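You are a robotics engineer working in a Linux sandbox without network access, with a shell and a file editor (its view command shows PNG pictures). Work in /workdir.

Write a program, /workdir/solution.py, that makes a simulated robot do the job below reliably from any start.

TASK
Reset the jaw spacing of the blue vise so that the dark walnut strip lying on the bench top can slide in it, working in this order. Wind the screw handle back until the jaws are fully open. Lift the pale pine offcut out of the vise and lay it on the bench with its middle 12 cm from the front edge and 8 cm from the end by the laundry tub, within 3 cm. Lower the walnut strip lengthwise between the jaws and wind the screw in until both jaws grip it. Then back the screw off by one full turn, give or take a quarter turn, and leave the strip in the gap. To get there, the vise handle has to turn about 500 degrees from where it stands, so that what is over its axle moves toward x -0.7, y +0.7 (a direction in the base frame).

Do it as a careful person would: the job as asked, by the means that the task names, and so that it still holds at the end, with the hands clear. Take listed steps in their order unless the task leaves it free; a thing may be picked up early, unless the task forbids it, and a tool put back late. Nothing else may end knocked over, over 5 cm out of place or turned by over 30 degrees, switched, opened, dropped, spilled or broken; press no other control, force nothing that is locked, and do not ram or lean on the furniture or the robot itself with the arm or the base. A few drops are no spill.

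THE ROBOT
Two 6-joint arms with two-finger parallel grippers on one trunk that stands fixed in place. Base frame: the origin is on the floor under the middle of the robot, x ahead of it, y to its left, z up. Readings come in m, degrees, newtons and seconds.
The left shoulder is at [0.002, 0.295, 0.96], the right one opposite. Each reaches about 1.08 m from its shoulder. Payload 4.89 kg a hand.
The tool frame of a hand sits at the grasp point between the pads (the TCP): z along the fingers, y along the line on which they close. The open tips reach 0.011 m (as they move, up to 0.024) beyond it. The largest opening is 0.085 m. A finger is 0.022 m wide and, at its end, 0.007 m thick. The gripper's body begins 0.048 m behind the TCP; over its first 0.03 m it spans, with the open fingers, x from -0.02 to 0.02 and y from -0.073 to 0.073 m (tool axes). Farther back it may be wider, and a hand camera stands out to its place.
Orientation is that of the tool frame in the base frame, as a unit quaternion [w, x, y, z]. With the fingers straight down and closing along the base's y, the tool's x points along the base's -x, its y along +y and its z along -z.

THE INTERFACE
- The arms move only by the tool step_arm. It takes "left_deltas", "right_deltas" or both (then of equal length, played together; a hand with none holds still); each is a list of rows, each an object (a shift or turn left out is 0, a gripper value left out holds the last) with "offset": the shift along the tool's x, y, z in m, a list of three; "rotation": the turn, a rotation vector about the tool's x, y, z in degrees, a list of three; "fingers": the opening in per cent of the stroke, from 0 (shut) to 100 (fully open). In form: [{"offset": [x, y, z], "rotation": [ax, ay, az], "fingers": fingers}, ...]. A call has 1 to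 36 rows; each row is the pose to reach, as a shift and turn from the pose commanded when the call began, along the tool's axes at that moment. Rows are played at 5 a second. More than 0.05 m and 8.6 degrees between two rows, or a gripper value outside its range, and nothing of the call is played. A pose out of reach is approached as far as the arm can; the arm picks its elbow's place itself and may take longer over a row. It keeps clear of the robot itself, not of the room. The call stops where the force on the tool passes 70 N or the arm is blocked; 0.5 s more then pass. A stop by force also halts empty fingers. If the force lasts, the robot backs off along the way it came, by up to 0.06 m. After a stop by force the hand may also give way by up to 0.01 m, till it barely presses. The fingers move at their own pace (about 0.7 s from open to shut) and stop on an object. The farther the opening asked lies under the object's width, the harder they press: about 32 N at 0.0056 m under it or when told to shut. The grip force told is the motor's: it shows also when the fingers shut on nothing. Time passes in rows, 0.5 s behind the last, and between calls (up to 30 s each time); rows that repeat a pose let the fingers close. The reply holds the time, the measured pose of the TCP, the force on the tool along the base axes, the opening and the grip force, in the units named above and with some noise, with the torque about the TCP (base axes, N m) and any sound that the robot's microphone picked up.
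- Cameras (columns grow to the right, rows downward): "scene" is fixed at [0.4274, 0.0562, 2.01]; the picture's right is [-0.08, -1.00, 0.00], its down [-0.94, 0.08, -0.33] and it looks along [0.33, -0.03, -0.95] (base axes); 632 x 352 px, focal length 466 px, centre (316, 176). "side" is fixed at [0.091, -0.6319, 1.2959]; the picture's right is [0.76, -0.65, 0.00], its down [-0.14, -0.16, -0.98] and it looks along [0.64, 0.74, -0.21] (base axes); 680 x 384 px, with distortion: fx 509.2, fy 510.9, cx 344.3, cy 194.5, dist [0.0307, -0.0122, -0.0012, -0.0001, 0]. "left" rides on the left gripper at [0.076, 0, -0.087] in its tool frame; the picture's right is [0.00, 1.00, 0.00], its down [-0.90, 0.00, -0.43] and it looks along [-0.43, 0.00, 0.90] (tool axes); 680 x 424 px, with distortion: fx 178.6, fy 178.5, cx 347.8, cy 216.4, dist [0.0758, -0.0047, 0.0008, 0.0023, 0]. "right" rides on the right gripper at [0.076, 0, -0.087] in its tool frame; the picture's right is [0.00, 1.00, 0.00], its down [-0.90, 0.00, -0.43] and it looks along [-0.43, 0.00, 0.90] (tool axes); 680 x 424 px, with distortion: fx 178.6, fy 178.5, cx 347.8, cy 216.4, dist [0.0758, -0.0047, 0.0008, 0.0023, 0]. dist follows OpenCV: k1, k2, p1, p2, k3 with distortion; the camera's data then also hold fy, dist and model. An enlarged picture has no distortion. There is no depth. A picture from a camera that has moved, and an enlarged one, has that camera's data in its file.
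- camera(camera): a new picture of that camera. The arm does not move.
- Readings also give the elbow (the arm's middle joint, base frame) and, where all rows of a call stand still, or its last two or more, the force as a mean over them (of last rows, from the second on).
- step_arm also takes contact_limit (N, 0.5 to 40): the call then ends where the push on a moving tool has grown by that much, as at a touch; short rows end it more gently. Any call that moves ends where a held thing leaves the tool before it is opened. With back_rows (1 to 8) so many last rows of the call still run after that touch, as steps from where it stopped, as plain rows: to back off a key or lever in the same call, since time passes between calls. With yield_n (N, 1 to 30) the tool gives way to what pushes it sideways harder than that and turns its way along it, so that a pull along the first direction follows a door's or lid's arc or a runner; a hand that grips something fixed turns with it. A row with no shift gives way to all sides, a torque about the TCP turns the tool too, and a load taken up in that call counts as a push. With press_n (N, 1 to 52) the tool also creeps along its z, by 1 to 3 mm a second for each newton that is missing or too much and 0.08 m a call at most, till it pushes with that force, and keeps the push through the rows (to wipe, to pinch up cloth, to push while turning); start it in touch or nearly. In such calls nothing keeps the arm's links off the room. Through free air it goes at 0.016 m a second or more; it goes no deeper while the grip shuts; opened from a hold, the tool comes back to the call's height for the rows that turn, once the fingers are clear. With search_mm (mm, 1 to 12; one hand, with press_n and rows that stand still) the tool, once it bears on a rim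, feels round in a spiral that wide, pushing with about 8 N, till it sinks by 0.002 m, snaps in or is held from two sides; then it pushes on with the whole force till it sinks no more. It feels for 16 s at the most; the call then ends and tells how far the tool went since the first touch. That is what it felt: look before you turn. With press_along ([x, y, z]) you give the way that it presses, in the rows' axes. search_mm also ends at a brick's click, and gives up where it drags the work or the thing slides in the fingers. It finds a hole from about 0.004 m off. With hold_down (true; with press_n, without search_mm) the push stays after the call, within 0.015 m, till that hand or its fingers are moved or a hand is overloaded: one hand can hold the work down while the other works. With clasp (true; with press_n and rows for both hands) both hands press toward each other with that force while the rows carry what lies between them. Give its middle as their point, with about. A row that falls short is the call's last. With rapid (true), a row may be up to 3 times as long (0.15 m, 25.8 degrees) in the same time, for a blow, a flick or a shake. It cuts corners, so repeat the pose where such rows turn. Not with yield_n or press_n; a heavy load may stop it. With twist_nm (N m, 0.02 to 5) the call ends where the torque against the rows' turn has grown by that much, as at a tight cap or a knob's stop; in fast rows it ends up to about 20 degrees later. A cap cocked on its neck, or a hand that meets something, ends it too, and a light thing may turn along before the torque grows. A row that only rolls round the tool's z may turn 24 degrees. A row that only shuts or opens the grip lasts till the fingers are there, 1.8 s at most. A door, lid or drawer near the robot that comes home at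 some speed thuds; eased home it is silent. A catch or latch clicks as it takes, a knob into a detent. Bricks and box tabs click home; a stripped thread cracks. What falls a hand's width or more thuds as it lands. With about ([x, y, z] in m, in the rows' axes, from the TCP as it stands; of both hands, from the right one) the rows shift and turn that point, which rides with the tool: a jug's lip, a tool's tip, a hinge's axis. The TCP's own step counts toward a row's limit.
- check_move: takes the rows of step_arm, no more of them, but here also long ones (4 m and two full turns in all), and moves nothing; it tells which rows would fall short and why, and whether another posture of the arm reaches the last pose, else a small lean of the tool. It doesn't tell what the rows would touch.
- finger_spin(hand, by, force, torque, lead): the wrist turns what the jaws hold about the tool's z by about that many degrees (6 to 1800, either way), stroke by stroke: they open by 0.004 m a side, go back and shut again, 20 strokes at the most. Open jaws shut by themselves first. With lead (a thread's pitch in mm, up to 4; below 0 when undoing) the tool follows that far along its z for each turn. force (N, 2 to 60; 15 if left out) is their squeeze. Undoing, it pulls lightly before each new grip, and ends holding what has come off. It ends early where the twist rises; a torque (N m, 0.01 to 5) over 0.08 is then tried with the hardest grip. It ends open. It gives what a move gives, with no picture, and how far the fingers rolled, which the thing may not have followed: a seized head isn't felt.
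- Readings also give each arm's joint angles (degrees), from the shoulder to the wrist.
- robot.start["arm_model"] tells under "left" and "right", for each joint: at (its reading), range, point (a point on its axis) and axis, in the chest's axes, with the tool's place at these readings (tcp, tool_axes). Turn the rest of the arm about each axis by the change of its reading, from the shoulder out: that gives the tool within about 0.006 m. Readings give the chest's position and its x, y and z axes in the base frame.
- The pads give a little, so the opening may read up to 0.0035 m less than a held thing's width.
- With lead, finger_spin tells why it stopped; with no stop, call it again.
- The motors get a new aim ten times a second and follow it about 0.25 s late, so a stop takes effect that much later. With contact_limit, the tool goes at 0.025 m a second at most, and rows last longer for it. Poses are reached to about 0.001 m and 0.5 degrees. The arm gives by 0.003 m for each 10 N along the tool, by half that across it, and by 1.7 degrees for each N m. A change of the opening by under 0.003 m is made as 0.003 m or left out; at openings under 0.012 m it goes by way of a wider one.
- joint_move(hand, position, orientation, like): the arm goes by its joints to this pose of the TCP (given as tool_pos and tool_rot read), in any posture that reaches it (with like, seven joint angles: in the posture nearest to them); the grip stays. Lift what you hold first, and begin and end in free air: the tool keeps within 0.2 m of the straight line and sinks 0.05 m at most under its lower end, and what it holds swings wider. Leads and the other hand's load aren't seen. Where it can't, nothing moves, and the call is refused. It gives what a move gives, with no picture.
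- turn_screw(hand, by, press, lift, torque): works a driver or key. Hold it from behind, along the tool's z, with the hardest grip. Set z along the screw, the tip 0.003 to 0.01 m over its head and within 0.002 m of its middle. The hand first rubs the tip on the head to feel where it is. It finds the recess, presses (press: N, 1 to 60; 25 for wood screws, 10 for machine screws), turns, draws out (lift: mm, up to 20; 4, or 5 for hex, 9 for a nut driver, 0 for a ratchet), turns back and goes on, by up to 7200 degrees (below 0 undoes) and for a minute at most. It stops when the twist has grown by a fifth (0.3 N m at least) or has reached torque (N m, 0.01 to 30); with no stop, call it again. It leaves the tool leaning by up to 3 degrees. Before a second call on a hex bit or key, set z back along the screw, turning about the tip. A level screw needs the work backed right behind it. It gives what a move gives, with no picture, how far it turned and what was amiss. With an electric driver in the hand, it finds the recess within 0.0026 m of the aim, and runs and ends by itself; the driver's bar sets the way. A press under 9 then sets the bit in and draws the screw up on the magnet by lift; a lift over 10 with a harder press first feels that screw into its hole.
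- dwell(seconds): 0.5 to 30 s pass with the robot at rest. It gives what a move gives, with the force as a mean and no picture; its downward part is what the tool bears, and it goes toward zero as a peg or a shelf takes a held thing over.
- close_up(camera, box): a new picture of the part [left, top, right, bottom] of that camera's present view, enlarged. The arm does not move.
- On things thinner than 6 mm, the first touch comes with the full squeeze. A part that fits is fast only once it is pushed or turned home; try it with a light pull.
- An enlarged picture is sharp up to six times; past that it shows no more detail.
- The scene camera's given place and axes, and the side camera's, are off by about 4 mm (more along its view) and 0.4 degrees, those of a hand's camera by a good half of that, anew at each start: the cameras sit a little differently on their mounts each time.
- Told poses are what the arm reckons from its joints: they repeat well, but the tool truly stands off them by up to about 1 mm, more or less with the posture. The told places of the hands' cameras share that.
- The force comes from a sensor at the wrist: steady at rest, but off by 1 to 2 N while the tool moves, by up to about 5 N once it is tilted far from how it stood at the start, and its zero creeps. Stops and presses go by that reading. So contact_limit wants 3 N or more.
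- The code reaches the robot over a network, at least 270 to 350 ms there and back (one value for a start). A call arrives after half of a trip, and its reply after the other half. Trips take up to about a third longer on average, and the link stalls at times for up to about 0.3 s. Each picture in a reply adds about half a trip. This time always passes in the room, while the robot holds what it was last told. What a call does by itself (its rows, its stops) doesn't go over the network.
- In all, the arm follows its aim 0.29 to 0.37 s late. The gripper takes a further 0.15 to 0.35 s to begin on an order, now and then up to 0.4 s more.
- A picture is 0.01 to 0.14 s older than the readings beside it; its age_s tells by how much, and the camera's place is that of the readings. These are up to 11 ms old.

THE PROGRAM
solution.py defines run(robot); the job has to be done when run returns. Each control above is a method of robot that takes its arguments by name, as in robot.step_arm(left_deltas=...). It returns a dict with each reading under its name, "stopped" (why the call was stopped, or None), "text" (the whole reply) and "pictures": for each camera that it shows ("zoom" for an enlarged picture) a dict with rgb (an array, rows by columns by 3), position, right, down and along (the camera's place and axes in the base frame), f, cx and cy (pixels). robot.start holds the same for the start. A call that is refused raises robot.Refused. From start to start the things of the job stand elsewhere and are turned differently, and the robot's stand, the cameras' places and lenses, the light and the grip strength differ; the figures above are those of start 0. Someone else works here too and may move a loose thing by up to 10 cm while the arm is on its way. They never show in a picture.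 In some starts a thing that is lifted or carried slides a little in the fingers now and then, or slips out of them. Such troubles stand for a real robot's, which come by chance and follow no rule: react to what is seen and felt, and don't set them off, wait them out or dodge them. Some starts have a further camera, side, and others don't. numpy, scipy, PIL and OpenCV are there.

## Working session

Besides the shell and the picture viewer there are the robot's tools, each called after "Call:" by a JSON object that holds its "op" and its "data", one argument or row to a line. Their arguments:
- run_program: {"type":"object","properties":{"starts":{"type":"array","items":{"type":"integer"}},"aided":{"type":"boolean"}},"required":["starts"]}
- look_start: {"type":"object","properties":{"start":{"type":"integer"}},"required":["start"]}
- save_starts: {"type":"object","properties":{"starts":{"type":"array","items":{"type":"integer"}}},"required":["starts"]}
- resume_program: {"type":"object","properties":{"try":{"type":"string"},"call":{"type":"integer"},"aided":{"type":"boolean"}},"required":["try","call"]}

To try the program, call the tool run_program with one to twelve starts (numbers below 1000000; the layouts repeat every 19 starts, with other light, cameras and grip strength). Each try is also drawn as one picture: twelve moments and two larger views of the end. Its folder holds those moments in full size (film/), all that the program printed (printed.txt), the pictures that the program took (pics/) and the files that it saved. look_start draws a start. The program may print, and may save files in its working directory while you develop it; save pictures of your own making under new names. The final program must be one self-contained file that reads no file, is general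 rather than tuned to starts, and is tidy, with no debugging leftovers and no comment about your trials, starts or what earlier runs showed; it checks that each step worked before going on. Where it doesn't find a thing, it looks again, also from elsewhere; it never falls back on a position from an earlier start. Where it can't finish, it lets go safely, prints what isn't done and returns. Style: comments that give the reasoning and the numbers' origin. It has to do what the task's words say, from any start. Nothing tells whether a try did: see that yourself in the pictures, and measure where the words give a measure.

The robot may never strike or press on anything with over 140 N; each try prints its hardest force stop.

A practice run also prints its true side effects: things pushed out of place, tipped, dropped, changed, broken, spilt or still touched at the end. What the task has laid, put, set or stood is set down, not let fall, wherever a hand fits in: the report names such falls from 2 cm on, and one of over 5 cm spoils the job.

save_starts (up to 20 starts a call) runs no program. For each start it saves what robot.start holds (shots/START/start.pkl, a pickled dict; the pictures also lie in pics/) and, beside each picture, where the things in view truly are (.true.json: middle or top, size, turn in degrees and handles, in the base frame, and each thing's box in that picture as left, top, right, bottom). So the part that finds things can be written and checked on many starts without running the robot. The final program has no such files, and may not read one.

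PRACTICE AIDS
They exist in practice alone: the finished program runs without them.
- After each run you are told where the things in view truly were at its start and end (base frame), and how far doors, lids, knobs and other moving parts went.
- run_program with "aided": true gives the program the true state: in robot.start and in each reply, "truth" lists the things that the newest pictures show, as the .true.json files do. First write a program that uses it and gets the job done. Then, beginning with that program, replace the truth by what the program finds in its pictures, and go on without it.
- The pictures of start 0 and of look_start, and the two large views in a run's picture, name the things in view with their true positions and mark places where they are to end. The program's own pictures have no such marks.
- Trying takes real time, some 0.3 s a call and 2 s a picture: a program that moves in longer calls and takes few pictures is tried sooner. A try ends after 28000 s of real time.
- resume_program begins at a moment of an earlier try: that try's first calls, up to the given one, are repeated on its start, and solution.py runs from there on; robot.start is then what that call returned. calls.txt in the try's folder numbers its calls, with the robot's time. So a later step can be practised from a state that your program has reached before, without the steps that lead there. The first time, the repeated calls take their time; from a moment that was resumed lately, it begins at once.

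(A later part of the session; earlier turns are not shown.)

```bash
cd /workdir; cat src/30_vision.py; cat src/35_eyes.py
```

```text
# ---------------------------------------------------------------- pictures

def ramp(x, zero, one):
    return np.clip((x - zero) / (one - zero), 0, 1)


class Camera:
    """What is learned about one camera: its colour cast, and how it truly sits on its mount
    (a shift and a rotation vector in its own axes, which are right, down and along)."""

    def __init__(self, shift_error, turn_error):
        self.slack = np.r_[np.multiply([0.7, 0.7, 1.7], shift_error), [0.7 * turn_error] * 3]   # more along the view
        self.mount, self.cast = np.zeros(6), 0.0


class View:
    """One picture, with its camera's place."""

    def __init__(self, picture, camera, arm=None):
        self.camera = camera
        self.rgb = picture['rgb'].astype(np.float32)
        self.told = np.eye(4)
        self.told[:3] = np.transpose([picture[key] for key in ('right', 'down', 'along', 'position')])
        self.focal = np.array([picture['f'], picture.get('fy', picture['f'])])
        self.centre = np.array([picture['cx'], picture['cy']]) - 0.5        # counted from pixel centres
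        self.lens = np.array(picture.get('dist', np.zeros(5)), float)
        logs = np.log(cv2.GaussianBlur(self.rgb, (0, 0), 0.7) + 8)          # the 8 tames the grain in the dark
        self.red, self.yellow, self.light = logs[..., 0] - logs[..., 1], logs[..., 1] - logs[..., 2], logs[..., 1]
        self.free = np.ones(self.light.shape, np.float32)                   # 0 where the camera's own hand is
        if arm is not None:
            for corners in hand_hulls(arm.width):
                outline = cv2.convexHull(self.project(apply(arm.pose, corners), self.told).astype(np.int32))
                cv2.fillConvexPoly(self.free, outline, 0)

    @property
    def pose(self):
        return self.told @ shift(self.camera.mount[:3]) @ turn(self.camera.mount[3:])

    def project(self, points, pose=None):
        pose = self.pose if pose is None else pose
        local = (points - pose[:3, 3]) @ pose[:3, :3]
        depth = np.maximum(local[..., 2], 1e-3)
        x, y = local[..., 0] / depth, local[..., 1] / depth
        k1, k2, p1, p2, k3 = self.lens
        r2 = np.minimum(x * x + y * y, 8)       # far outside the picture the polynomial would fold back
        scale = 1 + r2 * (k1 + r2 * (k2 + r2 * k3)) + 2 * np.clip(p1 * y + p2 * x, -0.05, 0.05)
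        return np.clip(np.stack([x * scale + p2 * r2, y * scale + p1 * r2], -1), -20, 20) * self.focal + self.centre

    def on_plane(self, pixels, height):
        """The points at these heights that the pixels show."""
        matrix = np.array([[self.focal[0], 0, self.centre[0]], [0, self.focal[1], self.centre[1]], [0, 0, 1]])
        flat = cv2.undistortPoints(np.asarray(pixels, float)[:, None], matrix, self.lens)[:, 0]
        pose = self.pose
        rays = np.c_[flat, np.ones(len(flat))] @ pose[:3, :3].T
        return pose[:3, 3] + rays * ((height - pose[2, 3]) / np.minimum(rays[:, 2], -0.05))[:, None]

    @staticmethod
    def sample(image, pixels):
        """The image's values at a two-dimensional array of pixels; 0 outside it."""
        return cv2.remap(image, pixels.astype(np.float32), None, cv2.INTER_LINEAR)

    def hue(self):
        """Tells the three woods apart in light, shade and gloss alike: the bench has red and yellow
        as 0.72 to 1 and so reads 0, walnut reads about +0.12 and pine -0.09."""
        return self.red - 0.72 * self.yellow - self.camera.cast

    def colour(self, name):
        """How much each pixel has that colour, from 0 to 1."""
        if name == 'blue':
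            share = ramp(-self.red - self.yellow, 0.12, 0.45)
        elif name == 'black':
            share = ramp(self.light, 4.7, 4.3) * ramp(np.abs(self.red + self.yellow), 0.35, 0.15)
        elif name == 'pine':
            share = ramp(self.hue(), -0.02, -0.07) * ramp(self.yellow, 0.15, 0.25)
        elif name == 'walnut':      # red and orange paint lie beyond it
            share = (ramp(self.hue(), 0.03, 0.09) * ramp(self.hue(), 0.35, 0.25)
                     * ramp(self.yellow, 0.05, 0.12) * ramp(self.yellow, 0.65, 0.55))
        else:                       # any wood
            share = ramp(self.yellow, 0.16, 0.28) * ramp(self.yellow, 0.7, 0.6) * ramp(self.hue(), 0.35, 0.25)
        return share.astype(np.float32)

    def votes(self, name):
        """+1 where a pixel has the colour and -1 where it hasn't. The hand says nothing. What is not
        wood says little against a block, which may go on behind the vise or an arm."""
        against = 0.3 + 0.7 * self.colour('wood') if name in ('pine', 'walnut') else 1
        return ((1 + against) * self.colour(name) - against) * self.free

    def cover(self, votes, poses, solid):
        """For each of many poses, the sum of the votes of all pixels that the solid would cover."""
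        pose = self.pose
        eye = np.einsum('nji,nj->ni', poses[:, :3, :3], pose[:3, 3] - poses[:, :3, 3])
        rays = eye[:, None] - solid.skin
        pixels = np.maximum((rays * solid.patches).sum(-1), 0) / (rays ** 2).sum(-1) ** 1.5 * self.focal.prod()
        return (pixels * self.sample(votes, self.project(apply(poses, solid.skin), pose))).sum(1)

    def filled(self, part, screens):
        """How many pixels of a part should be in sight, and how many of those have its colour."""
        pose, solid = part
        eye, points = self.pose[:3, 3], apply(pose, solid.skin)
        far = np.linalg.norm(points - eye, axis=1)
        area = np.maximum(((eye - points) * (solid.patches @ pose[:3, :3].T)).sum(1), 0) / far ** 3 * self.focal.prod()
        pixels = self.project(points)[None]
        area *= self.sample(self.free, pixels)[0] * (first_hit(eye, points, screens)[0] > far - 0.003)
        return area.sum(), area @ self.sample(self.colour(solid.colour), pixels)[0]

    def marks(self, parts, screens, reach):
        """Looks for the outline of the parts, within reach of where they should be.

        Parts and screens are (pose, solid); screens only hide. Points on the parts' edges count where
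        one side shows one of the colours and the other doesn't. Across each of them the picture is
        searched for the sharpest step at which that colour ends the right way round. Returns each
        point's part, its place in the part, the direction across, how far along that direction the step
        lies (pixels), and a weight.
        """
        eye = self.pose[:3, 3]
        part = np.concatenate([np.full(len(solid.edge), i) for i, (_, solid) in enumerate(parts)])
        local = np.concatenate([solid.edge for _, solid in parts])
        points = np.concatenate([apply(pose, solid.edge) for pose, solid in parts])
        along = np.concatenate([solid.tangent @ pose[:3, :3].T for pose, solid in parts])
        aside = np.cross(along, unit(points - eye))
        far = np.linalg.norm(points - eye, axis=1)
        sides = [first_hit(eye, points + s * 1e-4 * aside, list(parts) + list(screens)) for s in (-1, 1)]
        seen = (np.minimum(sides[0][0], sides[1][0]) > far - 0.003) & (np.linalg.norm(aside, axis=1) > 0.3)
        pixel = self.project(points)
        tangent = unit(self.project(points + 1e-4 * along) - pixel + 1e-9)
        across = tangent[:, ::-1] * [1, -1]
        across *= np.sign(((self.project(points + 1e-4 * aside) - pixel) * across).sum(1))[:, None]
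        seen &= self.sample(self.free, pixel[:, None] + across[:, None] * [[-2], [0], [2]]).min(1) > 0.9
        found = []
        for name in sorted({solid.colour for _, solid in parts} - {None}):
            inner = (sides[0][1] == name).astype(int) - (sides[1][1] == name)
            use = np.flatnonzero(seen & (inner != 0))
            seen[use] = False
            if len(use):
                outward = across[use] * inner[use, None]
                span = np.clip(reach * self.focal[0] / far[use], 1.5, 25)
                step, weight = self.steps(name, pixel[use], outward, span)
                found.append((part[use], local[use], outward, (outward * pixel[use]).sum(1) + step, weight))
        if not found:
            return part[:0], local[:0], across[:0], far[:0], far[:0]
        return [np.concatenate(column) for column in zip(*found)]

    def steps(self, name, pixel, outward, span):
        offsets = np.arange(-np.ceil(span.max()) - 2, np.ceil(span.max()) + 2.1, 0.5)
        line = pixel[:, None] + offsets[:, None] * outward[:, None]
        beside = outward[:, None, ::-1] * [1, -1]
        rgb, colour = (np.mean([self.sample(image, line + k * beside) for k in (-1, 0, 1)], axis=0)
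                       for image in (self.rgb, self.colour(name)))
        slope = np.linalg.norm(rgb[:, 5:-3] - rgb[:, 3:-5], axis=-1)
        ending = ramp(colour[:, :-8] - colour[:, 8:], 0, 0.5) * self.sample(self.free, line)[:, 8:]
        offsets = offsets[4:-4]
        left, middle, right = slope[:, :-2], slope[:, 1:-1], slope[:, 2:]
        peak = (middle >= left) & (middle > right)
        # Sharpness counts little past 15 grey levels a pixel, or any highlight would outshine the outline.
        strength = peak * ending[:, 1:-1] * middle / (middle + 15)
        best = np.argmax(strength * np.exp(-0.7 * (offsets[1:-1] / span[:, None]) ** 2)
                         * (np.abs(offsets[1:-1]) <= span[:, None]), axis=1)
        left, middle, right, strength = (a[np.arange(len(best)), best] for a in (left, middle, right, strength))
        vertex = 0.25 * (left - right) / np.minimum(left + right - 2 * middle, -1e-6)
        step = offsets[1:-1][best] + np.clip(vertex, -0.25, 0.25)
        return step, ramp(strength, 0.05, 0.3) * (np.abs(step) <= span + 0.25)


def first_hit(eye, points, parts):
    """How far the rays from eye through the points go before they meet a part, and its colour."""
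    rays = unit(points - eye)
    depth, colour = np.full(len(rays), np.inf), np.full(len(rays), None)
    for pose, solid in parts:
        normals = solid.planes[:, :3] @ pose[:3, :3].T
        height = normals @ (eye - pose[:3, 3]) + solid.planes[:, 3]
        rate = rays @ normals.T
        meet = -height / np.where(np.abs(rate) < 1e-12, 1e-12, rate)
        enter = np.where(rate < 0, meet, 0).max(1)
        nearer = (enter < np.where(rate >= 0, meet, np.inf).min(1)) & (enter < depth)
        depth[nearer], colour[nearer] = enter[nearer], solid.colour
    return depth, colour


def search(score, seeds, spread, rounds=12):
    """The parameters with the highest score: the best tenth of a crowd is scattered anew, ever less."""
    random = np.random.default_rng(0)
    crowd = np.asarray(seeds, float)
    for k in range(rounds):
        elite = crowd[np.argsort(-score(crowd))[:60]]
        crowd = np.repeat(elite, 10, axis=0)
        crowd[1:] += random.normal(size=crowd[1:].shape) * np.multiply(spread, 0.8 ** k)
    scores = score(crowd)
    return crowd[np.argmax(scores)], scores.max()


def fit(views, model, slack, reaches, screens=(), cameras=()):
    """Moves a model until its outline lies on the pictures' edges.

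    model(x) gives the parts for the corrections x, and slack is how large these are likely to be.
    The mounts of the cameras given are corrected as well. Returns x and the share of the outline
    that was found within a pixel and a half.
    """
    count = len(slack)
    slack = np.maximum(np.concatenate([slack] + [camera.slack for camera in cameras]), 1e-7)
    x = np.concatenate([np.zeros(count)] + [camera.mount for camera in cameras])

    def misses(x):
        for i, camera in enumerate(cameras):
            camera.mount = x[count + 6 * i:count + 6 * i + 6]
        poses = np.array([pose for pose, _ in model(x[:count])])
        return np.concatenate([(view.project(apply(poses[part], local[:, None])[:, 0]) * across).sum(1) - step
                               for view, (part, local, across, step, _) in zip(views, marks)])

    for reach in reaches:
        marks = [view.marks(model(x[:count]), screens, reach) for view in views]
        found = np.concatenate([mark[4] for mark in marks])
        # Neighbouring marks share their errors, so a picture counts as 40 independent ones at most.
        weight = np.concatenate([mark[4] * 40 / max(len(mark[4]), 40) for mark in marks])
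        for scale in np.array([4, 2, 1, 1]) * max(0.6, reach / 0.004):      # pixels; larger misses fade out
            miss = misses(x)
            slope = np.transpose([misses(x + 0.01 * step) - miss for step in np.diag(slack)]) / 0.01
            trust = weight / (1 + (miss / scale) ** 2) ** 2
            normal = slope.T @ (slope * trust[:, None]) + np.eye(len(x))
            x = x - slack * np.linalg.solve(normal, slope.T @ (trust * miss) + x / slack)
        agreed = (np.abs(misses(x)) < 1.5) & (found > 0.3)
    return x[:count], agreed.sum() / max(len(agreed), 20)


class Eyes:
    """Finds the vise, its bench and the wood in the cameras' pictures."""
    CONVINCING = 0.5        # of a block's outline and colour; chance likenesses stay under it

    def __init__(self, robot, arms, blocks):
        self.robot, self.arms, self.blocks = robot, {arm.side: arm for arm in arms}, blocks
        # The mounts' errors are those of the data sheet.
        self.cameras = {'scene': Camera(0.004, 0.4), 'left': Camera(0.0022, 0.22), 'right': Camera(0.0022, 0.22)}
        self.vise = None
        self.log = []
        self.random = np.random.default_rng(0)

    def look(self, name):
        view = View(self.robot.camera(camera=name)['pictures'][name], self.cameras[name], self.arms.get(name))
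        if self.vise:
            self.balance(view)
        return view

    def balance(self, view):
        """Take the camera's colour cast from the bench top, if it is seen from above."""
        points = self.vise.bench_points(np.arange(-0.24, 0.25, 0.01), np.arange(0, 0.36, 0.01))
        pixels = view.project(points)
        bare = view.sample(view.colour('wood') * view.free, pixels) > 0.9
        bare &= unit(view.pose[:3, 3] - points)[..., 2] > 0.35
        if bare.sum() > 300:
            view.camera.cast += float(np.median(view.sample(view.hue(), pixels)[bare]))

    def screens(self, without=None):
        return [(block.pose, block.solid()) for block in self.blocks if block is not without and block.pose is not None]

    def spots(self, view, colour, height, count):
        """Random points, at these heights, that show the colour."""
        rows, columns = np.nonzero(view.colour(colour) * view.free > 0.6)
        if not len(rows):
            return np.zeros((0, 3))
        return view.on_plane(self.random.choice(np.c_[columns, rows], count), height)

    # -- the vise and the bench

    def find_vise(self, view, pine):
        """The vise, roughly, from afar: the place in reach where pine lies between two blue jaw tops."""
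        spots = self.spots(view, 'blue', self.random.uniform(0.75, 1.25, 12000), 12000)
        for arm in self.arms.values():
            spots = spots[np.linalg.norm(spots - arm.base, axis=1) < 1.15]
        if not len(spots):
            return False
        seeds = np.c_[spots - Vise.TOP * Z, self.random.uniform(-180, 180, spots.shape) * Z]
        gap = pine.size[1] + 0.002
        seat = shift(0, -gap / 2, Vise.FLOOR + pine.size[2] / 2)
        top = Solid('blue', cuboid((-0.053, 0.053), (-0.013, 0.013), (Vise.TOP - 0.003, Vise.TOP)))
        parts = [(seat, pine.solid()), (shift(0, 0.02, 0), top), (shift(0, -gap - 0.02, 0), top)]
        votes = {colour: view.votes(colour) for colour in ('pine', 'blue')}

        def score(x):       # the weakest of the three counts extra: walls have pine, the robot has blue
            pixels = np.array([view.cover(votes[solid.colour], moves(x) @ pose, solid) for pose, solid in parts])
            return np.where(x[:, 2] < 1.2, pixels.sum(0) + 3 * pixels.min(0), -np.inf)

        frame = moves([search(score, seeds, (0.015, 0.015, 0.04, 0, 0, 12))[0]])[0]
        if frame[:2, 1] @ frame[:2, 3] < 0:     # the tops look alike either way round; the handle faces the robot
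            frame = frame @ shift(0, -gap, 0) @ turn(Z, 180)
        # Colour tells the distance only to a tenth, so the outline is tried from several.
        tries = []
        for farther in (-0.03, 0, 0.04, 0.08, 0.12):
            self.vise = Vise(shift(farther * (frame[:3, 3] - view.pose[:3, 3])) @ frame)
            self.vise.gap, pine.pose = gap, self.vise.frame @ seat
            self.balance(view)
            tries.append((self.measure_vise([view], pine, (0.015, 0.012, 0.01, 0.006)), self.vise, pine.pose))
        share, self.vise, pine.pose = max(tries, key=lambda item: item[0])
        self.log.append([round(t[0], 2) for t in tries])
        if share < 0.45:        # a right fit finds 0.6 or more
            self.vise, pine.pose, view.camera.cast = None, None, 0.0
        return self.vise is not None

    def find_knob(self, views):
        """Set the handle's angle to where the knob is seen, within half a turn of where it was."""
        vise = self.vise
        changes = np.arange(-180, 180, 3)
        poses = vise.frame @ shift(0, -vise.gap, 0) @ moves([(0, 0, 0, 0, -vise.angle - by, 0) for by in changes])
        score = sum(np.maximum(view.cover(view.votes('black'), poses, vise.KNOB), 0) for view in views)
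        if np.max(score) > 0:
            vise.turned_to(vise.angle + changes[np.argmax(score)])
        return np.max(score) > 0

    def measure_vise(self, views, pine, reaches, calibrate=False):
        """Lay the outline of the vise, and of the pine on its slide, on the pictures; returns the share
        of it that was found. Hand views rolled half a turn apart see a camera's mounting error with
        opposite signs, so with calibrate the same fit also tells how the cameras sit."""
        vise, solid = self.vise, pine.solid()
        seat = vise.local(pine.pose)

        def model(x):
            parts = vise.parts(x[:6])
            return parts + [(parts[0][0] @ seat @ shift(x[6], x[7], 0) @ turn(Z, x[8]), solid)]

        cameras = [c for c in self.cameras.values() if calibrate and any(view.camera is c for view in views)]
        x, share = fit(views, model, (0.02, 0.02, 0.03, 5, 0.005, 5, 0.02, 0.003, 1), reaches, cameras=cameras)
        pine.pose = model(x)[-1][0]
        vise.correct(x[:6])
        return share

    def bench_edge(self, views, points, places):
        """Of the places that the rows of points stand for, the one where wood ends; None if that
        isn't in sight. Only a camera over the bench has the floor, not the bench's side, beyond it."""
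        votes = np.zeros(len(places))
        for view in views:
            clear = first_hit(view.pose[:3, 3], points.reshape(-1, 3), self.vise.parts() + self.screens())[0]
            votes += (view.sample(view.votes('wood'), view.project(points))
                      * np.isinf(clear).reshape(points.shape[:2])).mean(1)
        total = np.cumsum(votes)
        edge = int(np.argmax(total))
        # At least 4 mm worth of rows must show wood before the edge, and floor behind it.
        seen = min(total[edge] - total[max(edge - 20, 0)], total[edge] - total[edge:edge + 20].min()) > 4
        return places[edge] if seen else None

    def find_bench(self, views):
        """The front edge, and the end by the tub, which is the left one for someone at the vise."""
        vise = self.vise
        ys, xs = np.arange(0, -0.2, -0.001), np.arange(-0.09, -0.6, -0.001)
        front = self.bench_edge(views, vise.bench_points(np.arange(-0.2, 0.2, 0.005), ys), ys)
        end = self.bench_edge(views, vise.bench_points(xs, np.arange(0, 0.12, 0.004)).swapaxes(0, 1), xs)
        if front is None or end is None:
            return False
        vise.front, vise.end = front, end
        return True

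    def find_clutter(self, view):
        """Boxes round whatever else lies on the bench. Hand tools are under 15 mm thick."""
        vise, cell = self.vise, 0.004
        corner = np.array([vise.end + 0.01, vise.front + 0.01])
        points = vise.bench_points(np.arange(corner[0], 0.22, cell), np.arange(corner[1], 0.45, cell))
        hidden = np.isfinite(first_hit(view.pose[:3, 3], points.reshape(-1, 3), vise.parts() + self.screens())[0])
        hidden = cv2.dilate(hidden.reshape(points.shape[:2]).astype(np.uint8), np.ones((5, 5)))
        pixels = view.project(points)
        tint = view.sample(np.dstack([view.red, view.yellow]), pixels)
        bare = (hidden == 0) & (view.sample(view.free, pixels) > 0.99)
        # The bench's grain and stains stay within 0.09 of its usual tint, and steel lies 0.2 off.
        other = bare & (np.linalg.norm(tint - np.median(tint[bare], axis=0), axis=-1) > 0.13)
        other = cv2.morphologyEx(other.astype(np.uint8), cv2.MORPH_OPEN, np.ones((2, 2)))       # specks of paint
        vise.clutter = []
        for contour in cv2.findContours(other, cv2.RETR_EXTERNAL, cv2.CHAIN_APPROX_SIMPLE)[0]:
            centre, size, angle = cv2.minAreaRect(contour)
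            if max(size) * cell > 0.02:
                pose = vise.frame @ shift(*(corner + np.multiply(centre, cell)), vise.BENCH) @ turn(Z, angle)
                vise.clutter.append((pose, np.r_[np.add(size, 1) * cell / 2, 0.015]))

    # -- the wood

    def lay_on(self, view, block, solid, place, slack, reaches, blotch=0):
        """Lay a block's outline on a picture; place(move) is its pose after a small move. Returns that
        pose and how convincing it is, from 0 to 1: by the outline found and by the colour within.
        What would be in sight of it has to account for the blotch, in pixels, that led to it."""
        screens = self.vise.parts() + self.screens(block)
        x, share = fit([view], lambda x: [(place(moves([x])[0]), solid)], slack, reaches, screens)
        pose = place(moves([x])[0])
        area, coloured = view.filled((pose, solid), screens)
        return pose, share * coloured / max(area, blotch, 200)

    def match(self, view, block, solid, seeds, spread, low, high):
        """The pose, in the span from low to high in the vise's frame, that best explains the block's
        colour, and how convincing it is. spread tells which ways the block may move."""
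        frame, votes = self.vise.frame, view.votes(block.colour)

        def inside(x):
            # Close to the lens a few patches of skin would outvote everything else.
            off = np.linalg.norm(apply(frame, x[:, :3]) - view.pose[:3, 3], axis=1) > 0.12
            return off & ((x[:, :3] >= low) & (x[:, :3] <= high)).all(1)

        def score(x):
            poses = frame @ moves(x)
            # A slight pull toward the last known place settles what the picture leaves open.
            pull = 0 if block.pose is None else np.linalg.norm(poses[:, :3, 3] - block.pose[:3, 3], axis=1)
            return np.where(inside(x), view.cover(votes, poses, solid) * (1 - 0.5 * np.minimum(pull, 0.1)), -np.inf)

        seeds = seeds[inside(seeds)][:1500]
        best, pixels = search(score, seeds, spread) if len(seeds) else (None, 0)
        if pixels < 100:
            return None, 0.0
        rough = frame @ moves([best])[0]
        return self.lay_on(view, block, solid, lambda move: rough @ move, np.multiply(spread, 0.5),
                           (0.008, 0.004, 0.003), 0.9 * pixels)

    def find(self, block, view, askew=False):
        """Look for the block lying flat on the bench, the slide or the jaws; with askew, any way up."""
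        vise, count = self.vise, 8000
        # What it may lie on: the height, the span of its middle, and how far it can be turned there.
        supports = [(vise.BENCH, (vise.end, vise.front), (0.5, 0.5), 90),
                    (vise.FLOOR, (-0.06, 0.016 - vise.gap), (0.06, -0.016), 0),
                    (vise.TOP, (-0.07, -0.04 - vise.gap), (0.07, 0.045), 90)]
        if block.pose is not None:      # where it was last, it most likely still is
            supports.sort(key=lambda support: abs(support[0] + block.size[2] / 2 - vise.local(block.pose)[2, 3]))
        rolls = (0,) if block.size[1] == block.size[2] else (0, 90)
        guesses = [(roll, floor + block.size[2 - roll // 90] / 2, low, high, (0, 0, yaw))
                   for roll in rolls for floor, low, high, yaw in supports]
        if askew:
            guesses.append((0, 0.03, (vise.end, vise.front - 0.08), (0.5, 0.5), (45, 30, 90)))
        best, sure = None, self.CONVINCING
        for roll, height, low, high, turns in guesses:
            lying, free = Block(block.name, block.colour, block.size[[0, 2, 1]] if roll else block.size), any(turns[:2])
            heights = height + free * self.random.uniform(-0.08, 0.08, count)
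            spots = self.spots(view, block.colour, vise.frame[2, 3] + heights, count)
            seeds = np.c_[apply(np.linalg.inv(vise.frame), spots), self.random.uniform(-1, 1, spots.shape) * turns]
            seeds[:, 2] = heights[:len(seeds)]
            spread = (0.015, 0.015, 0.015 * free, 12 * free, 12 * free, 8 if turns[2] else 0.2)
            pose, quality = self.match(view, block, lying.solid(), seeds, spread,
                                       low + (vise.BENCH + 0.012,), high + (0.15,))
            self.log.append((roll, round(height, 3), round(quality, 2)))
            if quality - 0.1 * free > sure:     # more freedom always fits a little better
                best, sure = pose @ turn(X, -roll), quality
            if sure > 0.7:
                break
        if best is not None:
            block.settle(best)
        return best is not None

    def find_held(self, block, view, tool, held):
        """The block's pose in the tool frame, which was held; None if it can't be made out.
        Between the pads it can only have slid along them or turned about them."""
        solid = block.solid(0.002)

        def settle(start, reaches):
            return self.lay_on(view, block, solid, lambda move: tool @ move @ start, (0.008, 0.001, 0.006, 0, 5, 0.3), reaches)

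        slips = itertools.product(((0, 0), (0.014, 0), (-0.014, 0), (0, 0.012)), (0, -9, 9, -20, 20))
        tries = [settle(shift(x, 0, z) @ turn(Y, pitch) @ held, (0.008, 0.004, 0.002)) for (x, z), pitch in slips]
        poses, quality = map(np.array, zip(*tries))
        # An end that hides behind the hand spoils no outline, so the colour covered has to decide;
        # of poses that look alike, the one nearest to the last is the likeliest.
        covered = view.cover(view.votes(block.colour), poses, solid) * ramp(quality, self.CONVINCING, 0.75)
        moved = np.linalg.norm(poses[:, :3, 3] - (tool @ held)[:3, 3], axis=1)
        best = np.argmax(covered * (1 - 1.5 * moved))
        self.log.append(('held', round(quality[best], 2)))
        if covered[best] <= 0:
            return None
        pose = poses[best]
        for _ in range(3):      # the pitch shows only in the sides' taper, and comes in slowly
            pose = settle(np.linalg.solve(tool, pose), (0.003, 0.002))[0]
        return np.linalg.solve(tool, squared(pose, tool))
```

```bash
cd /workdir; cat src/40_crank.py src/50_plan.py; cat dev/trace.py dev/rl.py dev/t14.py
```

```text
# ---------------------------------------------------------------- the crank

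class Crank:
    """The right hand at the vise's handle.

    The knob is fast on its bar and would roll out of a hand that only circles. So the hand rolls
    along with it and closes along the knob's path: one pad pushes, and a small error in the
    circle only lets the knob creep across the pads. At the wrist's end the hand takes a new grip.
    """
    OPEN = 0.045            # 14 mm of room on each side of the 17 mm knob
    DEPTH = 0.010           # TCP past the knob's end: the tips then stay 15 mm off the bar
    ROLL_END = 166          # the last joint ends at 175 degrees
    ARC = 64                # a call's turn; in a longer one the running force swings far enough to stop it
    STOP_FORCE = 12         # the screw runs at about 6 N

    def __init__(self, arm, vise):
        self.arm, self.vise, self.flip = arm, vise, 0

    def pose(self, angle, back=0.0):
        vise = self.vise
        out = vise.gap + (angle - vise.angle) / 360 * vise.PITCH + vise.KNOB_END - self.DEPTH + back
        return vise.frame @ turn(Y, -angle) @ shift(vise.CRANK, -out, 0) @ turn(X, -90) @ turn(Z, self.flip)

    def room(self, way):
        """How far the wrist can follow the knob in that direction (+1 opens, -1 shuts)."""
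        roll = self.arm.solve(self.pose(self.vise.angle)[None])[1][0]
        return self.ROLL_END + way * self.arm.sense * roll if abs(roll) < self.ROLL_END + 3 else 0

    def choose_grip(self, way):
        rooms = []
        for self.flip in (0, 180):
            rooms.append(self.room(way))
        self.flip = 180 * int(np.argmax(rooms))

    def follow(self):
        """The gripped knob is where the pads are."""
        x, _, z = self.vise.local(self.arm.pose)[:3, 3]
        self.vise.turned_to(self.vise.angle + wrap(np.degrees(np.arctan2(z, x)) - self.vise.angle))

    def holding(self):
        return 0.013 < self.arm.width < 0.022

    def take(self, way, boxes):
        self.choose_grip(way)
        at_knob = self.pose(self.vise.angle)
        if not self.arm.travel(self.pose(self.vise.angle, back=0.06), boxes, self.OPEN):
            raise Trouble('the right hand has no clear way to the handle')
        if self.arm.play(self.arm.line(self.arm.pose, at_knob, 0.005), contact_limit=4):
            return False
        self.arm.fingers(0)
        return self.holding()

    def regrip(self, way):
        arm, before = self.arm, self.flip
        arm.fingers(self.OPEN)
        here = self.pose(self.vise.angle)
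        arm.play([here])
        self.choose_grip(way)
        if self.flip != before:
            # Half a turn toward the middle of the joint's range, in rows that only roll.
            arm.play([arm.pose @ turn(Z, -arm.sense * np.sign(arm.roll) * 179 * k / 8) for k in range(1, 9)])
            arm.play([self.pose(self.vise.angle)])
        arm.fingers(0)

    def release(self):
        self.arm.fingers(self.OPEN)
        self.arm.play(self.arm.line(self.arm.pose, self.arm.pose @ shift(0, 0, -0.07)))

    def arc(self, by, row=8, **options):
        start = self.vise.angle
        count = int(np.ceil(abs(by) / row))
        stop = self.arm.play([self.pose(start + by * k / count) for k in range(1, count + 1)], loaded=True, **options)
        self.follow()
        return stop

    def blocked(self, way):
        """Lead the knob by 7 degrees, which the arm's give turns into about 17 N, or 1 N m.

        A free screw follows to within 3 degrees; at a stop it stays, and is now hand-tight.
        """
        before = self.vise.angle
        self.arc(7 * way, row=1.5)
        stuck = self.holding() and way * (self.vise.angle - before) < 2
        self.arm.play([self.pose(self.vise.angle)], loaded=True)
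        return stuck

    def wind(self, goal):
        """Turn the gripped knob to the angle goal. Returns 'there', 'blocked' or 'lost'."""
        way = np.sign(goal - self.vise.angle)
        for _ in range(60):
            left = way * (goal - self.vise.angle)
            if not self.holding():
                return 'lost'
            if left < 5:
                return 'there'
            if self.room(way) < 25:
                self.regrip(way)
                continue
            # 8 degrees of the wrist's range are kept for trying a stop.
            if self.arc(way * min(left, self.ARC, self.room(way) - 8), contact_limit=self.STOP_FORCE):
                if self.holding() and self.blocked(way):
                    return 'blocked'
        return 'lost'


# ---------------------------------------------------------------- planning for the left hand

class Planner:
    """Finds grips and ways for the wood.

    The jaws hide the middle of a block in the vise, so there it is held by one end. The bench lies
    at the edge of the arm's reach, so the hand has to lean outward; it leans along the block, which
    keeps the pads flat on its sides.

    margin is asked for on top of the least room and reach. A plan made with a margin still holds
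    without it when the next look shows things a little differently.
    """
    SIDE_ROOM = 0.012       # between each open pad and the wood
    TIGHT = 0.002           # least room at a grip, where all places are freshly measured
    LOOSE = 0.018           # least room under way

    def __init__(self, arm, vise, blocks, margin):
        self.arm, self.vise, self.blocks, self.margin = arm, vise, blocks, margin

    def boxes(self, without=None):
        """Everything solid, the bench first."""
        others = [block.box() for block in self.blocks if block is not without and block.pose is not None]
        return self.vise.boxes() + self.vise.clutter + others

    def opening(self, block):
        return min(block.size[1] + 2 * self.SIDE_ROOM, STROKE)

    def room(self, poses, block, opening):
        """The hand's room at each pose, less the margin. The bench top is left out of that as long as
        the hand is clear of it, since the fingertips come near it at every grip."""
        bench, *rest = self.boxes(block)
        poses = np.asarray(poses)
        room = np.full(len(poses), -1.0)
        able = self.arm.solve(poses)[0] >= REACH_SPARE + self.margin
        able[able] = self.arm.clearance(poses[able], [bench], opening) >= min(self.margin, 0) + 0.002
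        room[able] = self.arm.clearance(poses[able], rest, opening) - self.margin
        return room

    def load_room(self, poses, block, held):
        points = apply(np.asarray(poses) @ held, block.outline())
        return np.min([box_distance(points, *box).min(1) for box in self.boxes(block)], axis=0)

    def passable(self, way, block, opening, room):
        return self.room(way, block, opening).min() >= room and self.arm.steady(way)

    @staticmethod
    def holds(block):
        """The tool poses in the block's frame that are worth trying, and how good each is by itself.

        A hold nearer the middle has less to bear against the block's weight, and an upright hand has
        more lean left to make up for a slip.
        """
        length, _, height = block.size
        # The TCP stays 29 mm or more over the block's foot, so that the tips miss what it lies on.
        level = max(height / 2 - 0.022, 0.029 - height / 2)
        insets = (0.014, 0.02, 0.028, 0.036, 0.055, 0.075, 0.1, 0.125, 0.15)
        hands = [(leaning(lean, ahead), lean) for lean in range(10, 66, 5) for ahead in (False, True)]
        spots = [(turn(Z, end) @ shift(inset - length / 2, 0, level), min(inset, length - inset))
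                 for end in (0, 180) for inset in insets]
        poses = [spot @ hand for spot, _ in spots for hand, _ in hands]
        worth = [0.3 * min(inset, 0.036) + 0.02 * inset - 2e-5 * lean for _, inset in spots for _, lean in hands]
        return np.array(poses), np.array(worth)

    def ease(self, tools, block, opening):
        """How well the hand fits at each pose: room and spare reach, up to what is ample."""
        room = self.room(tools, block, opening)
        ease = np.minimum(room, 0.01) + 0.3 * np.minimum(self.arm.solve(tools)[0], 0.03)
        return np.where(room >= self.TIGHT, ease, -np.inf)

    def over(self, grip):
        """The pose from which a grip is looked at and gone to."""
        return self.arm.in_reach(shift(0, 0, 0.07) @ grip @ shift(0, 0, -0.03))

    def near(self, grip):
        """The last pose on the way to a grip at which the tips are still above the wood."""
        return self.arm.in_reach(shift(0, 0, 0.045) @ grip @ shift(0, 0, -0.005))

    def can_descend(self, block, grip):
        way = self.arm.line(self.over(grip), self.near(grip)) + self.arm.line(self.near(grip), grip, 0.008)
        return self.passable([self.over(grip)] + way, block, self.opening(block), self.TIGHT)

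    def raised(self, tool, rise):
        """The way straight up, bent toward the shoulder where the reach runs out."""
        return [self.arm.in_reach(p) for p in self.arm.line(tool, shift(0, 0, rise) @ tool, 0.015)]

    def carry(self, block, tool, held, goal):
        """The way that takes a block, held at the pose held in the tool frame, from the tool pose to
        straight over its goal, as low as is clear: (way up, way across), or None."""
        arm, width = self.arm, block.size[1]
        end = goal @ np.linalg.inv(held)
        if self.room([end], block, self.opening(block))[0] < self.TIGHT:        # room to let go
            return None
        # The block goes down straight from where it is clear of whatever stands beside its goal.
        shaft = np.array([shift(0, 0, rise) @ end for rise in np.arange(0.005, 0.22, 0.01)])
        hand, load = self.room(shaft, block, width), self.load_room(shaft, block, held)
        clear = (np.minimum(hand, load) >= self.LOOSE + 0.002) & (np.arange(len(shaft)) >= 3)
        top = np.argmax(clear)
        if not clear[top] or min(hand[:top].min(), load[:top].min()) < 0 or not arm.steady(shaft[:top + 1]):
            return None
        above = shaft[top]
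        for height in np.arange(above[2, 3], above[2, 3] + 0.18, 0.015):
            up = self.raised(tool, max(height - tool[2, 3], 0))
            down = self.raised(above, max(up[-1][2, 3] - above[2, 3], 0))[::-1]
            across = [arm.in_reach(p) for p in arm.line(up[-1], down[0])] + down[1:] + [above]
            # The way up starts in touch, so it only must not go deeper into anything.
            start = min(self.load_room([tool], block, held)[0], 0) - 0.002
            if (self.passable(up + across, block, width, min(self.room([tool], block, width)[0], 0))
                    and self.load_room(up, block, held).min() >= start
                    and min(self.room(across, block, width).min(),
                            self.load_room(across, block, held).min()) >= self.LOOSE):
                return up, across
        return None

    def delivery(self, block, tool, held, goals):
        """The first goal that the held block can be taken to, either end first, and the way there."""
        for goal in goals:
            for end in (goal, goal @ turn(Z, 180)):
                way = self.carry(block, tool, held, end)
                if way:
                    return end, way
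        return None

    def transfer(self, block, pose, goals):
        """The best grip that takes the block from pose to one of the goals, and that goal; or None."""
        holds, worth = self.holds(block)
        opening = self.opening(block)
        worth = worth + self.ease(pose @ holds, block, opening)
        holds, worth = holds[worth > -1], worth[worth > -1]
        if not len(holds):
            return None
        ends = [goal @ turn(Z, half) for goal in goals for half in (0, 180)]
        table = np.array([worth + self.ease(end @ holds, block, opening) for end in ends])
        table -= 0.001 * (np.arange(len(ends)) // 2)[:, None]       # goals come in the order of preference
        rolls = np.array([self.arm.solve(p @ holds)[1] for p in [pose] + ends])
        table[np.abs(rolls[1:] - rolls[0]) > 180] = -np.inf         # the last joint's end lies between
        for best in np.argsort(-table, axis=None)[:24]:
            i, j = np.unravel_index(best, table.shape)
            grip = pose @ holds[j]
            if (table[i, j] > -1 and self.can_descend(block, grip)
                    and self.carry(block, grip, np.linalg.inv(holds[j]), ends[i])):
                return grip, ends[i]
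        return None

    def lying(self, block, x, y, angle):
        """The block's pose on the bench at a place and heading in the vise's frame."""
        return self.vise.frame @ shift(x, y, self.vise.BENCH + block.size[2] / 2) @ turn(Z, angle)

    def has_room(self, block, pose, room):
        """Whether the block could lie there: on the bench and that far from everything else."""
        points = apply(pose, block.outline())
        x, y, _ = apply(np.linalg.inv(self.vise.frame), points).T
        if x.min() < self.vise.end - 0.02 or y.min() < self.vise.front - 0.02:      # an end may stand over
            return False
        return all(box_distance(points, *box).min() >= room for box in self.boxes(block)[1:])

    def waysides(self, block, pose):
        """Free places on the bench, those nearest to a pose first."""
        local = self.vise.local(pose)
        steps = np.arange(-0.18, 0.181, 0.03)
        moves = sorted(itertools.product(steps, steps, range(-75, 91, 15)),
                       key=lambda m: np.hypot(m[0], m[1]) + abs(m[2]) * 0.001)
        for dx, dy, twist in moves:
            place = self.lying(block, local[0, 3] + dx, local[1, 3] + dy, heading(local) + twist)
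            if self.has_room(block, place, 0.02):
                yield place

    def relay(self, block, pose, goals):
        """Where no one grip suits both ends: a grip, and a wayside at which to change it; or None."""
        if self.ease(pose @ self.holds(block)[0], block, self.opening(block)).max() < -1:
            return None
        # The block comes to lie at the wayside only about as meant, hence the wider margin.
        later = Planner(self.arm, self.vise, self.blocks, self.margin + 0.004)
        useful = (place for place in self.waysides(block, pose) if later.transfer(block, place, goals))
        for place in itertools.islice(useful, 40):
            found = self.transfer(block, pose, [place])
            if found:
                return found
        return None

    def swing(self, block, pose, goals):
        """For a block that lies across the arm's line too far out for any grip: the least turn that
        brings it in reach. The shut fingertips press on one end and draw it in, while the other end
        stays about where it is. Returns the tool's poses, or None."""
        length, _, height = block.size
        options = []
        for end, way_round in itertools.product((0, 180), (1, -1)):
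            frame = pose @ turn(Z, end)                     # its +x end is the one that is moved
            pivot = frame @ shift(-0.55 * length, 0, 0)     # friction at the tips puts it past the end
            spot = apply(frame, [[length / 2 - 0.02, 0, height / 2]])
            swings = [pivot @ turn(Z, way_round * by) @ np.linalg.inv(pivot) for by in np.arange(0, 80, 2.5)]
            free = list(itertools.takewhile(lambda s: self.has_room(block, s @ frame, 0.004), swings[3:]))
            options += [(count, swings, spot) for count in range(7, len(free) + 2, 2)]
        for onward in (self.transfer, self.relay):
            for count, swings, spot in sorted(options, key=lambda option: option[0]):
                way = self.pressing(block, apply(np.array(swings[:count]), spot)[:, 0])
                # Tried 5 degrees short, since the turn only comes out about as meant.
                if way and onward(block, swings[count - 3] @ pose, goals):
                    return way
        return None

    def pressing(self, block, path):
        """Tool poses, all turned alike, that keep the shut tips on a path of points; or None."""
        out = path[0] - self.arm.base
        for lean, skew, ahead in itertools.product(range(30, 66, 5), (-10, -20, 0, 10), (True, False)):
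            # What touches is the tips' lower edge: 24 mm past the TCP and half a finger's width aside.
            hand = (turn(Z, np.degrees(np.arctan2(out[1], out[0])) + skew) @ leaning(lean, ahead)
                    @ shift(0.011 if ahead else -0.011, 0, -0.024))
            way = [shift(point) @ hand for point in path]
            if self.passable(way, block, 0, self.TIGHT) and self.passable(
                    [self.over(way[0]), way[0], way[-1], self.over(way[-1])], block, 0, self.TIGHT):
                return way
        return None


# ================= development tracing
import pickle, json, time, traceback
np.set_printoptions(precision=4, suppress=True, linewidth=200)
LOG = []; STATE = dict(tag='start', T={}, job=None)
def _err(a, b):
    o, r = between(a, b); return '[%5.1f %5.1f %5.1f] [%5.1f %5.1f %5.1f]' % (*(o * 1e3), *r)
def _where(block, pose):
    job = STATE['job']; v = job.eyes.vise
    l = v.local(pose); s = '(%.3f %.3f %.3f h%.1f p%.1f)' % (*l[:3, 3], heading(l), -np.degrees(np.arcsin(l[2, 0])))
    x = STATE['T'].get(block.colour + ' offcut')
    if x:
        t = shift(x['centre']) @ turn(Z, x['yaw'])
        if t[:3, 0] @ pose[:3, 0] < 0: t = t @ turn(Z, 180)
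        s += ' ERR ' + _err(t, pose) + ' tilt %s' % x['tilt']
    return s
def _wrap(cls, name, after=None, before=None):
    f = getattr(cls, name)
    def g(self, *a, **k):
        if before: before(self, a, k)
        t = time.process_time(); r = f(self, *a, **k)
        if after: after(self, a, k, r, time.process_time() - t)
        return r
    setattr(cls, name, g)
def _look(self, name):
    r = self.robot.camera(camera=name); p = r['pictures'][name]; arms = [self.arms['left'], self.arms['right']]
    STATE['T'] = {x['name']: x for x in r.get('truth', [])}
    LOG.append(dict(camera=name, tag=STATE['tag'], pic={k: v for k, v in p.items() if k != 'rgb'}, sum=int(p['rgb'].astype(np.int64).sum()),
                    truth=r.get('truth', []), poses=[a.pose for a in arms], widths=[a.width for a in arms], state=pickle.dumps(_state())))
    view = View(p, self.cameras[name], self.arms.get(name))
    if self.vise: self.balance(view)
    return view
def _state():
    job = STATE['job']; v = job.eyes.vise
    return dict(vise=v and dict(v.__dict__), cams={k: (c.mount, c.cast) for k, c in job.eyes.cameras.items()}, blocks=[(b.pose, b.size) for b in job.blocks], held=job.held)
Eyes.look = _look
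def _flush(e):
    s = json.dumps(e.log); e.log.clear(); return s
_wrap(Job, '__init__', lambda s, a, k, r, t: STATE.update(job=s))
for n in ('survey', 'open_vise', 'lay_pine', 'seat_walnut', 'clamp', 'back_off', 'review', 'stand_down'):
    _wrap(Job, n, before=lambda s, a, k, n=n: (STATE.update(tag=n), print('==', n)))
_wrap(Eyes, 'find_vise', lambda s, a, k, r, t: print(' find_vise', r, _flush(s), '%.1fs' % t))
def _uv(v):
    l = turn(Z, 45) @ v.frame; return 'uvz %.4f %.4f %.4f h %.2f gap %.1f ang %.1f' % (*l[:3, 3], heading(l), v.gap * 1e3, v.angle)
_wrap(Eyes, 'measure_vise', lambda s, a, k, r, t: len(a[0]) > 1 and print(' measure', len(a[0]), '%.2f' % r, _uv(s.vise), [(c.mount[:3] * 1e3).round(1).tolist() for c in s.cameras.values()], '%.1fs' % t))
_wrap(Eyes, 'find_knob', lambda s, a, k, r, t: print(' knob', r, '%.1f' % s.vise.angle))
_wrap(Eyes, 'find_bench', lambda s, a, k, r, t: print(' bench', r, '%.3f %.3f' % (s.vise.front, s.vise.end), [round(c.cast, 3) for c in s.cameras.values()]))
_wrap(Eyes, 'find_clutter', lambda s, a, k, r, t: print(' clutter', len(s.vise.clutter)))
_wrap(Eyes, 'find', lambda s, a, k, r, t: print('   [%d] find' % (len(LOG) - 1), a[0].colour, r and _where(a[0], a[0].pose), _flush(s), '%.1fs' % t))
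_wrap(Eyes, 'find_held', lambda s, a, k, r, t: print('   [%d] held' % (len(LOG) - 1), a[0].colour, r is not None and (_err(a[3], r), _where(a[0], a[2] @ r)), _flush(s)))
for n in ('transfer', 'relay', 'swing'):
    pass
_wrap(Job, 'pick', lambda s, a, k, r, t: print(' pick', a[0].colour, r, 'width %.4f' % s.left.width, 'grip', _err(a[0].pose, a[1])))
_wrap(Job, 'carry', lambda s, a, k, r, t: print(' carry', r is not None and _where(Block('', '', (0, 0, 0)), r), '%.1fs' % t))
_wrap(Job, 'lower', lambda s, a, k, r, t: print(' lower', r, _err(a[0], s.load.pose)))
_wrap(Job, 'put', lambda s, a, k, r, t: print(' put', r))
_wrap(Job, 'draw_in', lambda s, a, k, r, t: print(' draw_in'))
_wrap(Job, 'let_go', lambda s, a, k, r, t: print(' let_go'))
_wrap(Crank, 'take', lambda s, a, k, r, t: print(' take', r, 'width %.4f' % s.arm.width, 'force', s.arm.force))
_wrap(Crank, 'wind', lambda s, a, k, r, t: print(' wind', r, _uv(s.vise)))
_wrap(Crank, 'blocked', lambda s, a, k, r, t: print('   blocked?', r, '%.1f' % s.vise.angle))
_wrap(Arm, 'play', lambda s, a, k, r, t: r and print('   stop', s.side, r))
_wrap(Arm, 'travel', lambda s, a, k, r, t: r or print('   NO WAY', s.side))
_run = run
def run(robot):
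    try: _run(robot)
    except Exception: traceback.print_exc(); print(traceback.format_exc())
    finally: pickle.dump(LOG, open('views.pkl', 'wb'))
exec(open('/workdir/dev/vis.py').read())
import copy
def restore(run,L,i):
    s=int(run.split('start')[1]); st=pickle.load(open(f'shots/{s%19}/start.pkl','rb'))
    eyes,pine,wal=mkeyes(st); S=pickle.loads(L[i]['state'])
    if S['vise']:
        eyes.vise=Vise(None); eyes.vise.__dict__.update(S['vise'])
    for k,(m,c) in S['cams'].items(): eyes.cameras[k].mount,eyes.cameras[k].cast=m,c
    for b,(p,sz) in zip((pine,wal),S['blocks']): b.pose,b.size=p,sz
    v=mkview(L[i],eyes.cameras)
    if eyes.vise: eyes.balance(v)
    return eyes,pine,wal,v,S['held']
def masks(w,name):
    c=(w.colour(name)*255).astype(np.uint8); return np.dstack([c,c,(255-w.free*255).astype(np.uint8)])
def tpose(x): return shift(x['centre'])@turn(Z,x['yaw'])
# replay find / find_held on all logged left views of runs, with the logged state
exec(open('/workdir/dev/rl.py').read())
rng=np.random.default_rng(1)
for run in sys.argv[1:]:
    L=load_run(run)
    for i,v in enumerate(L):
        if v['camera']!='left' or v['tag']=='survey': continue
        eyes,pine,wal,w,held=restore(run,L,i); tool=v['poses'][0]
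        for b in (pine,wal):
            x=v['T'].get(b.colour+' offcut'); eyes.log=[]
            if .03<v['widths'][0]<.045:
                if x and abs(np.linalg.solve(tool,shift(x['centre']))[1,3])<.004 and np.linalg.norm(tool[:3,3]-x['centre'])<.11:
                    out=[]
                    for k in range(3):
                        d=rng.uniform(-1,1,6)*(.012,0,.005,0,15,0)*(k>0)
                        h=eyes.find_held(b,w,tool,moves([d])[0]@held); out.append(h is not None and berr(x,tool@h))
                    print(run[5:],i,'HELD',b.colour,*out,x['tilt'],json.dumps(eyes.log))
            else:
                ok=eyes.find(b,w); e=ok and x and berr(x,b.pose)
                print(run[5:],i,b.colour,e,x and x['tilt'],json.dumps(eyes.log))
```

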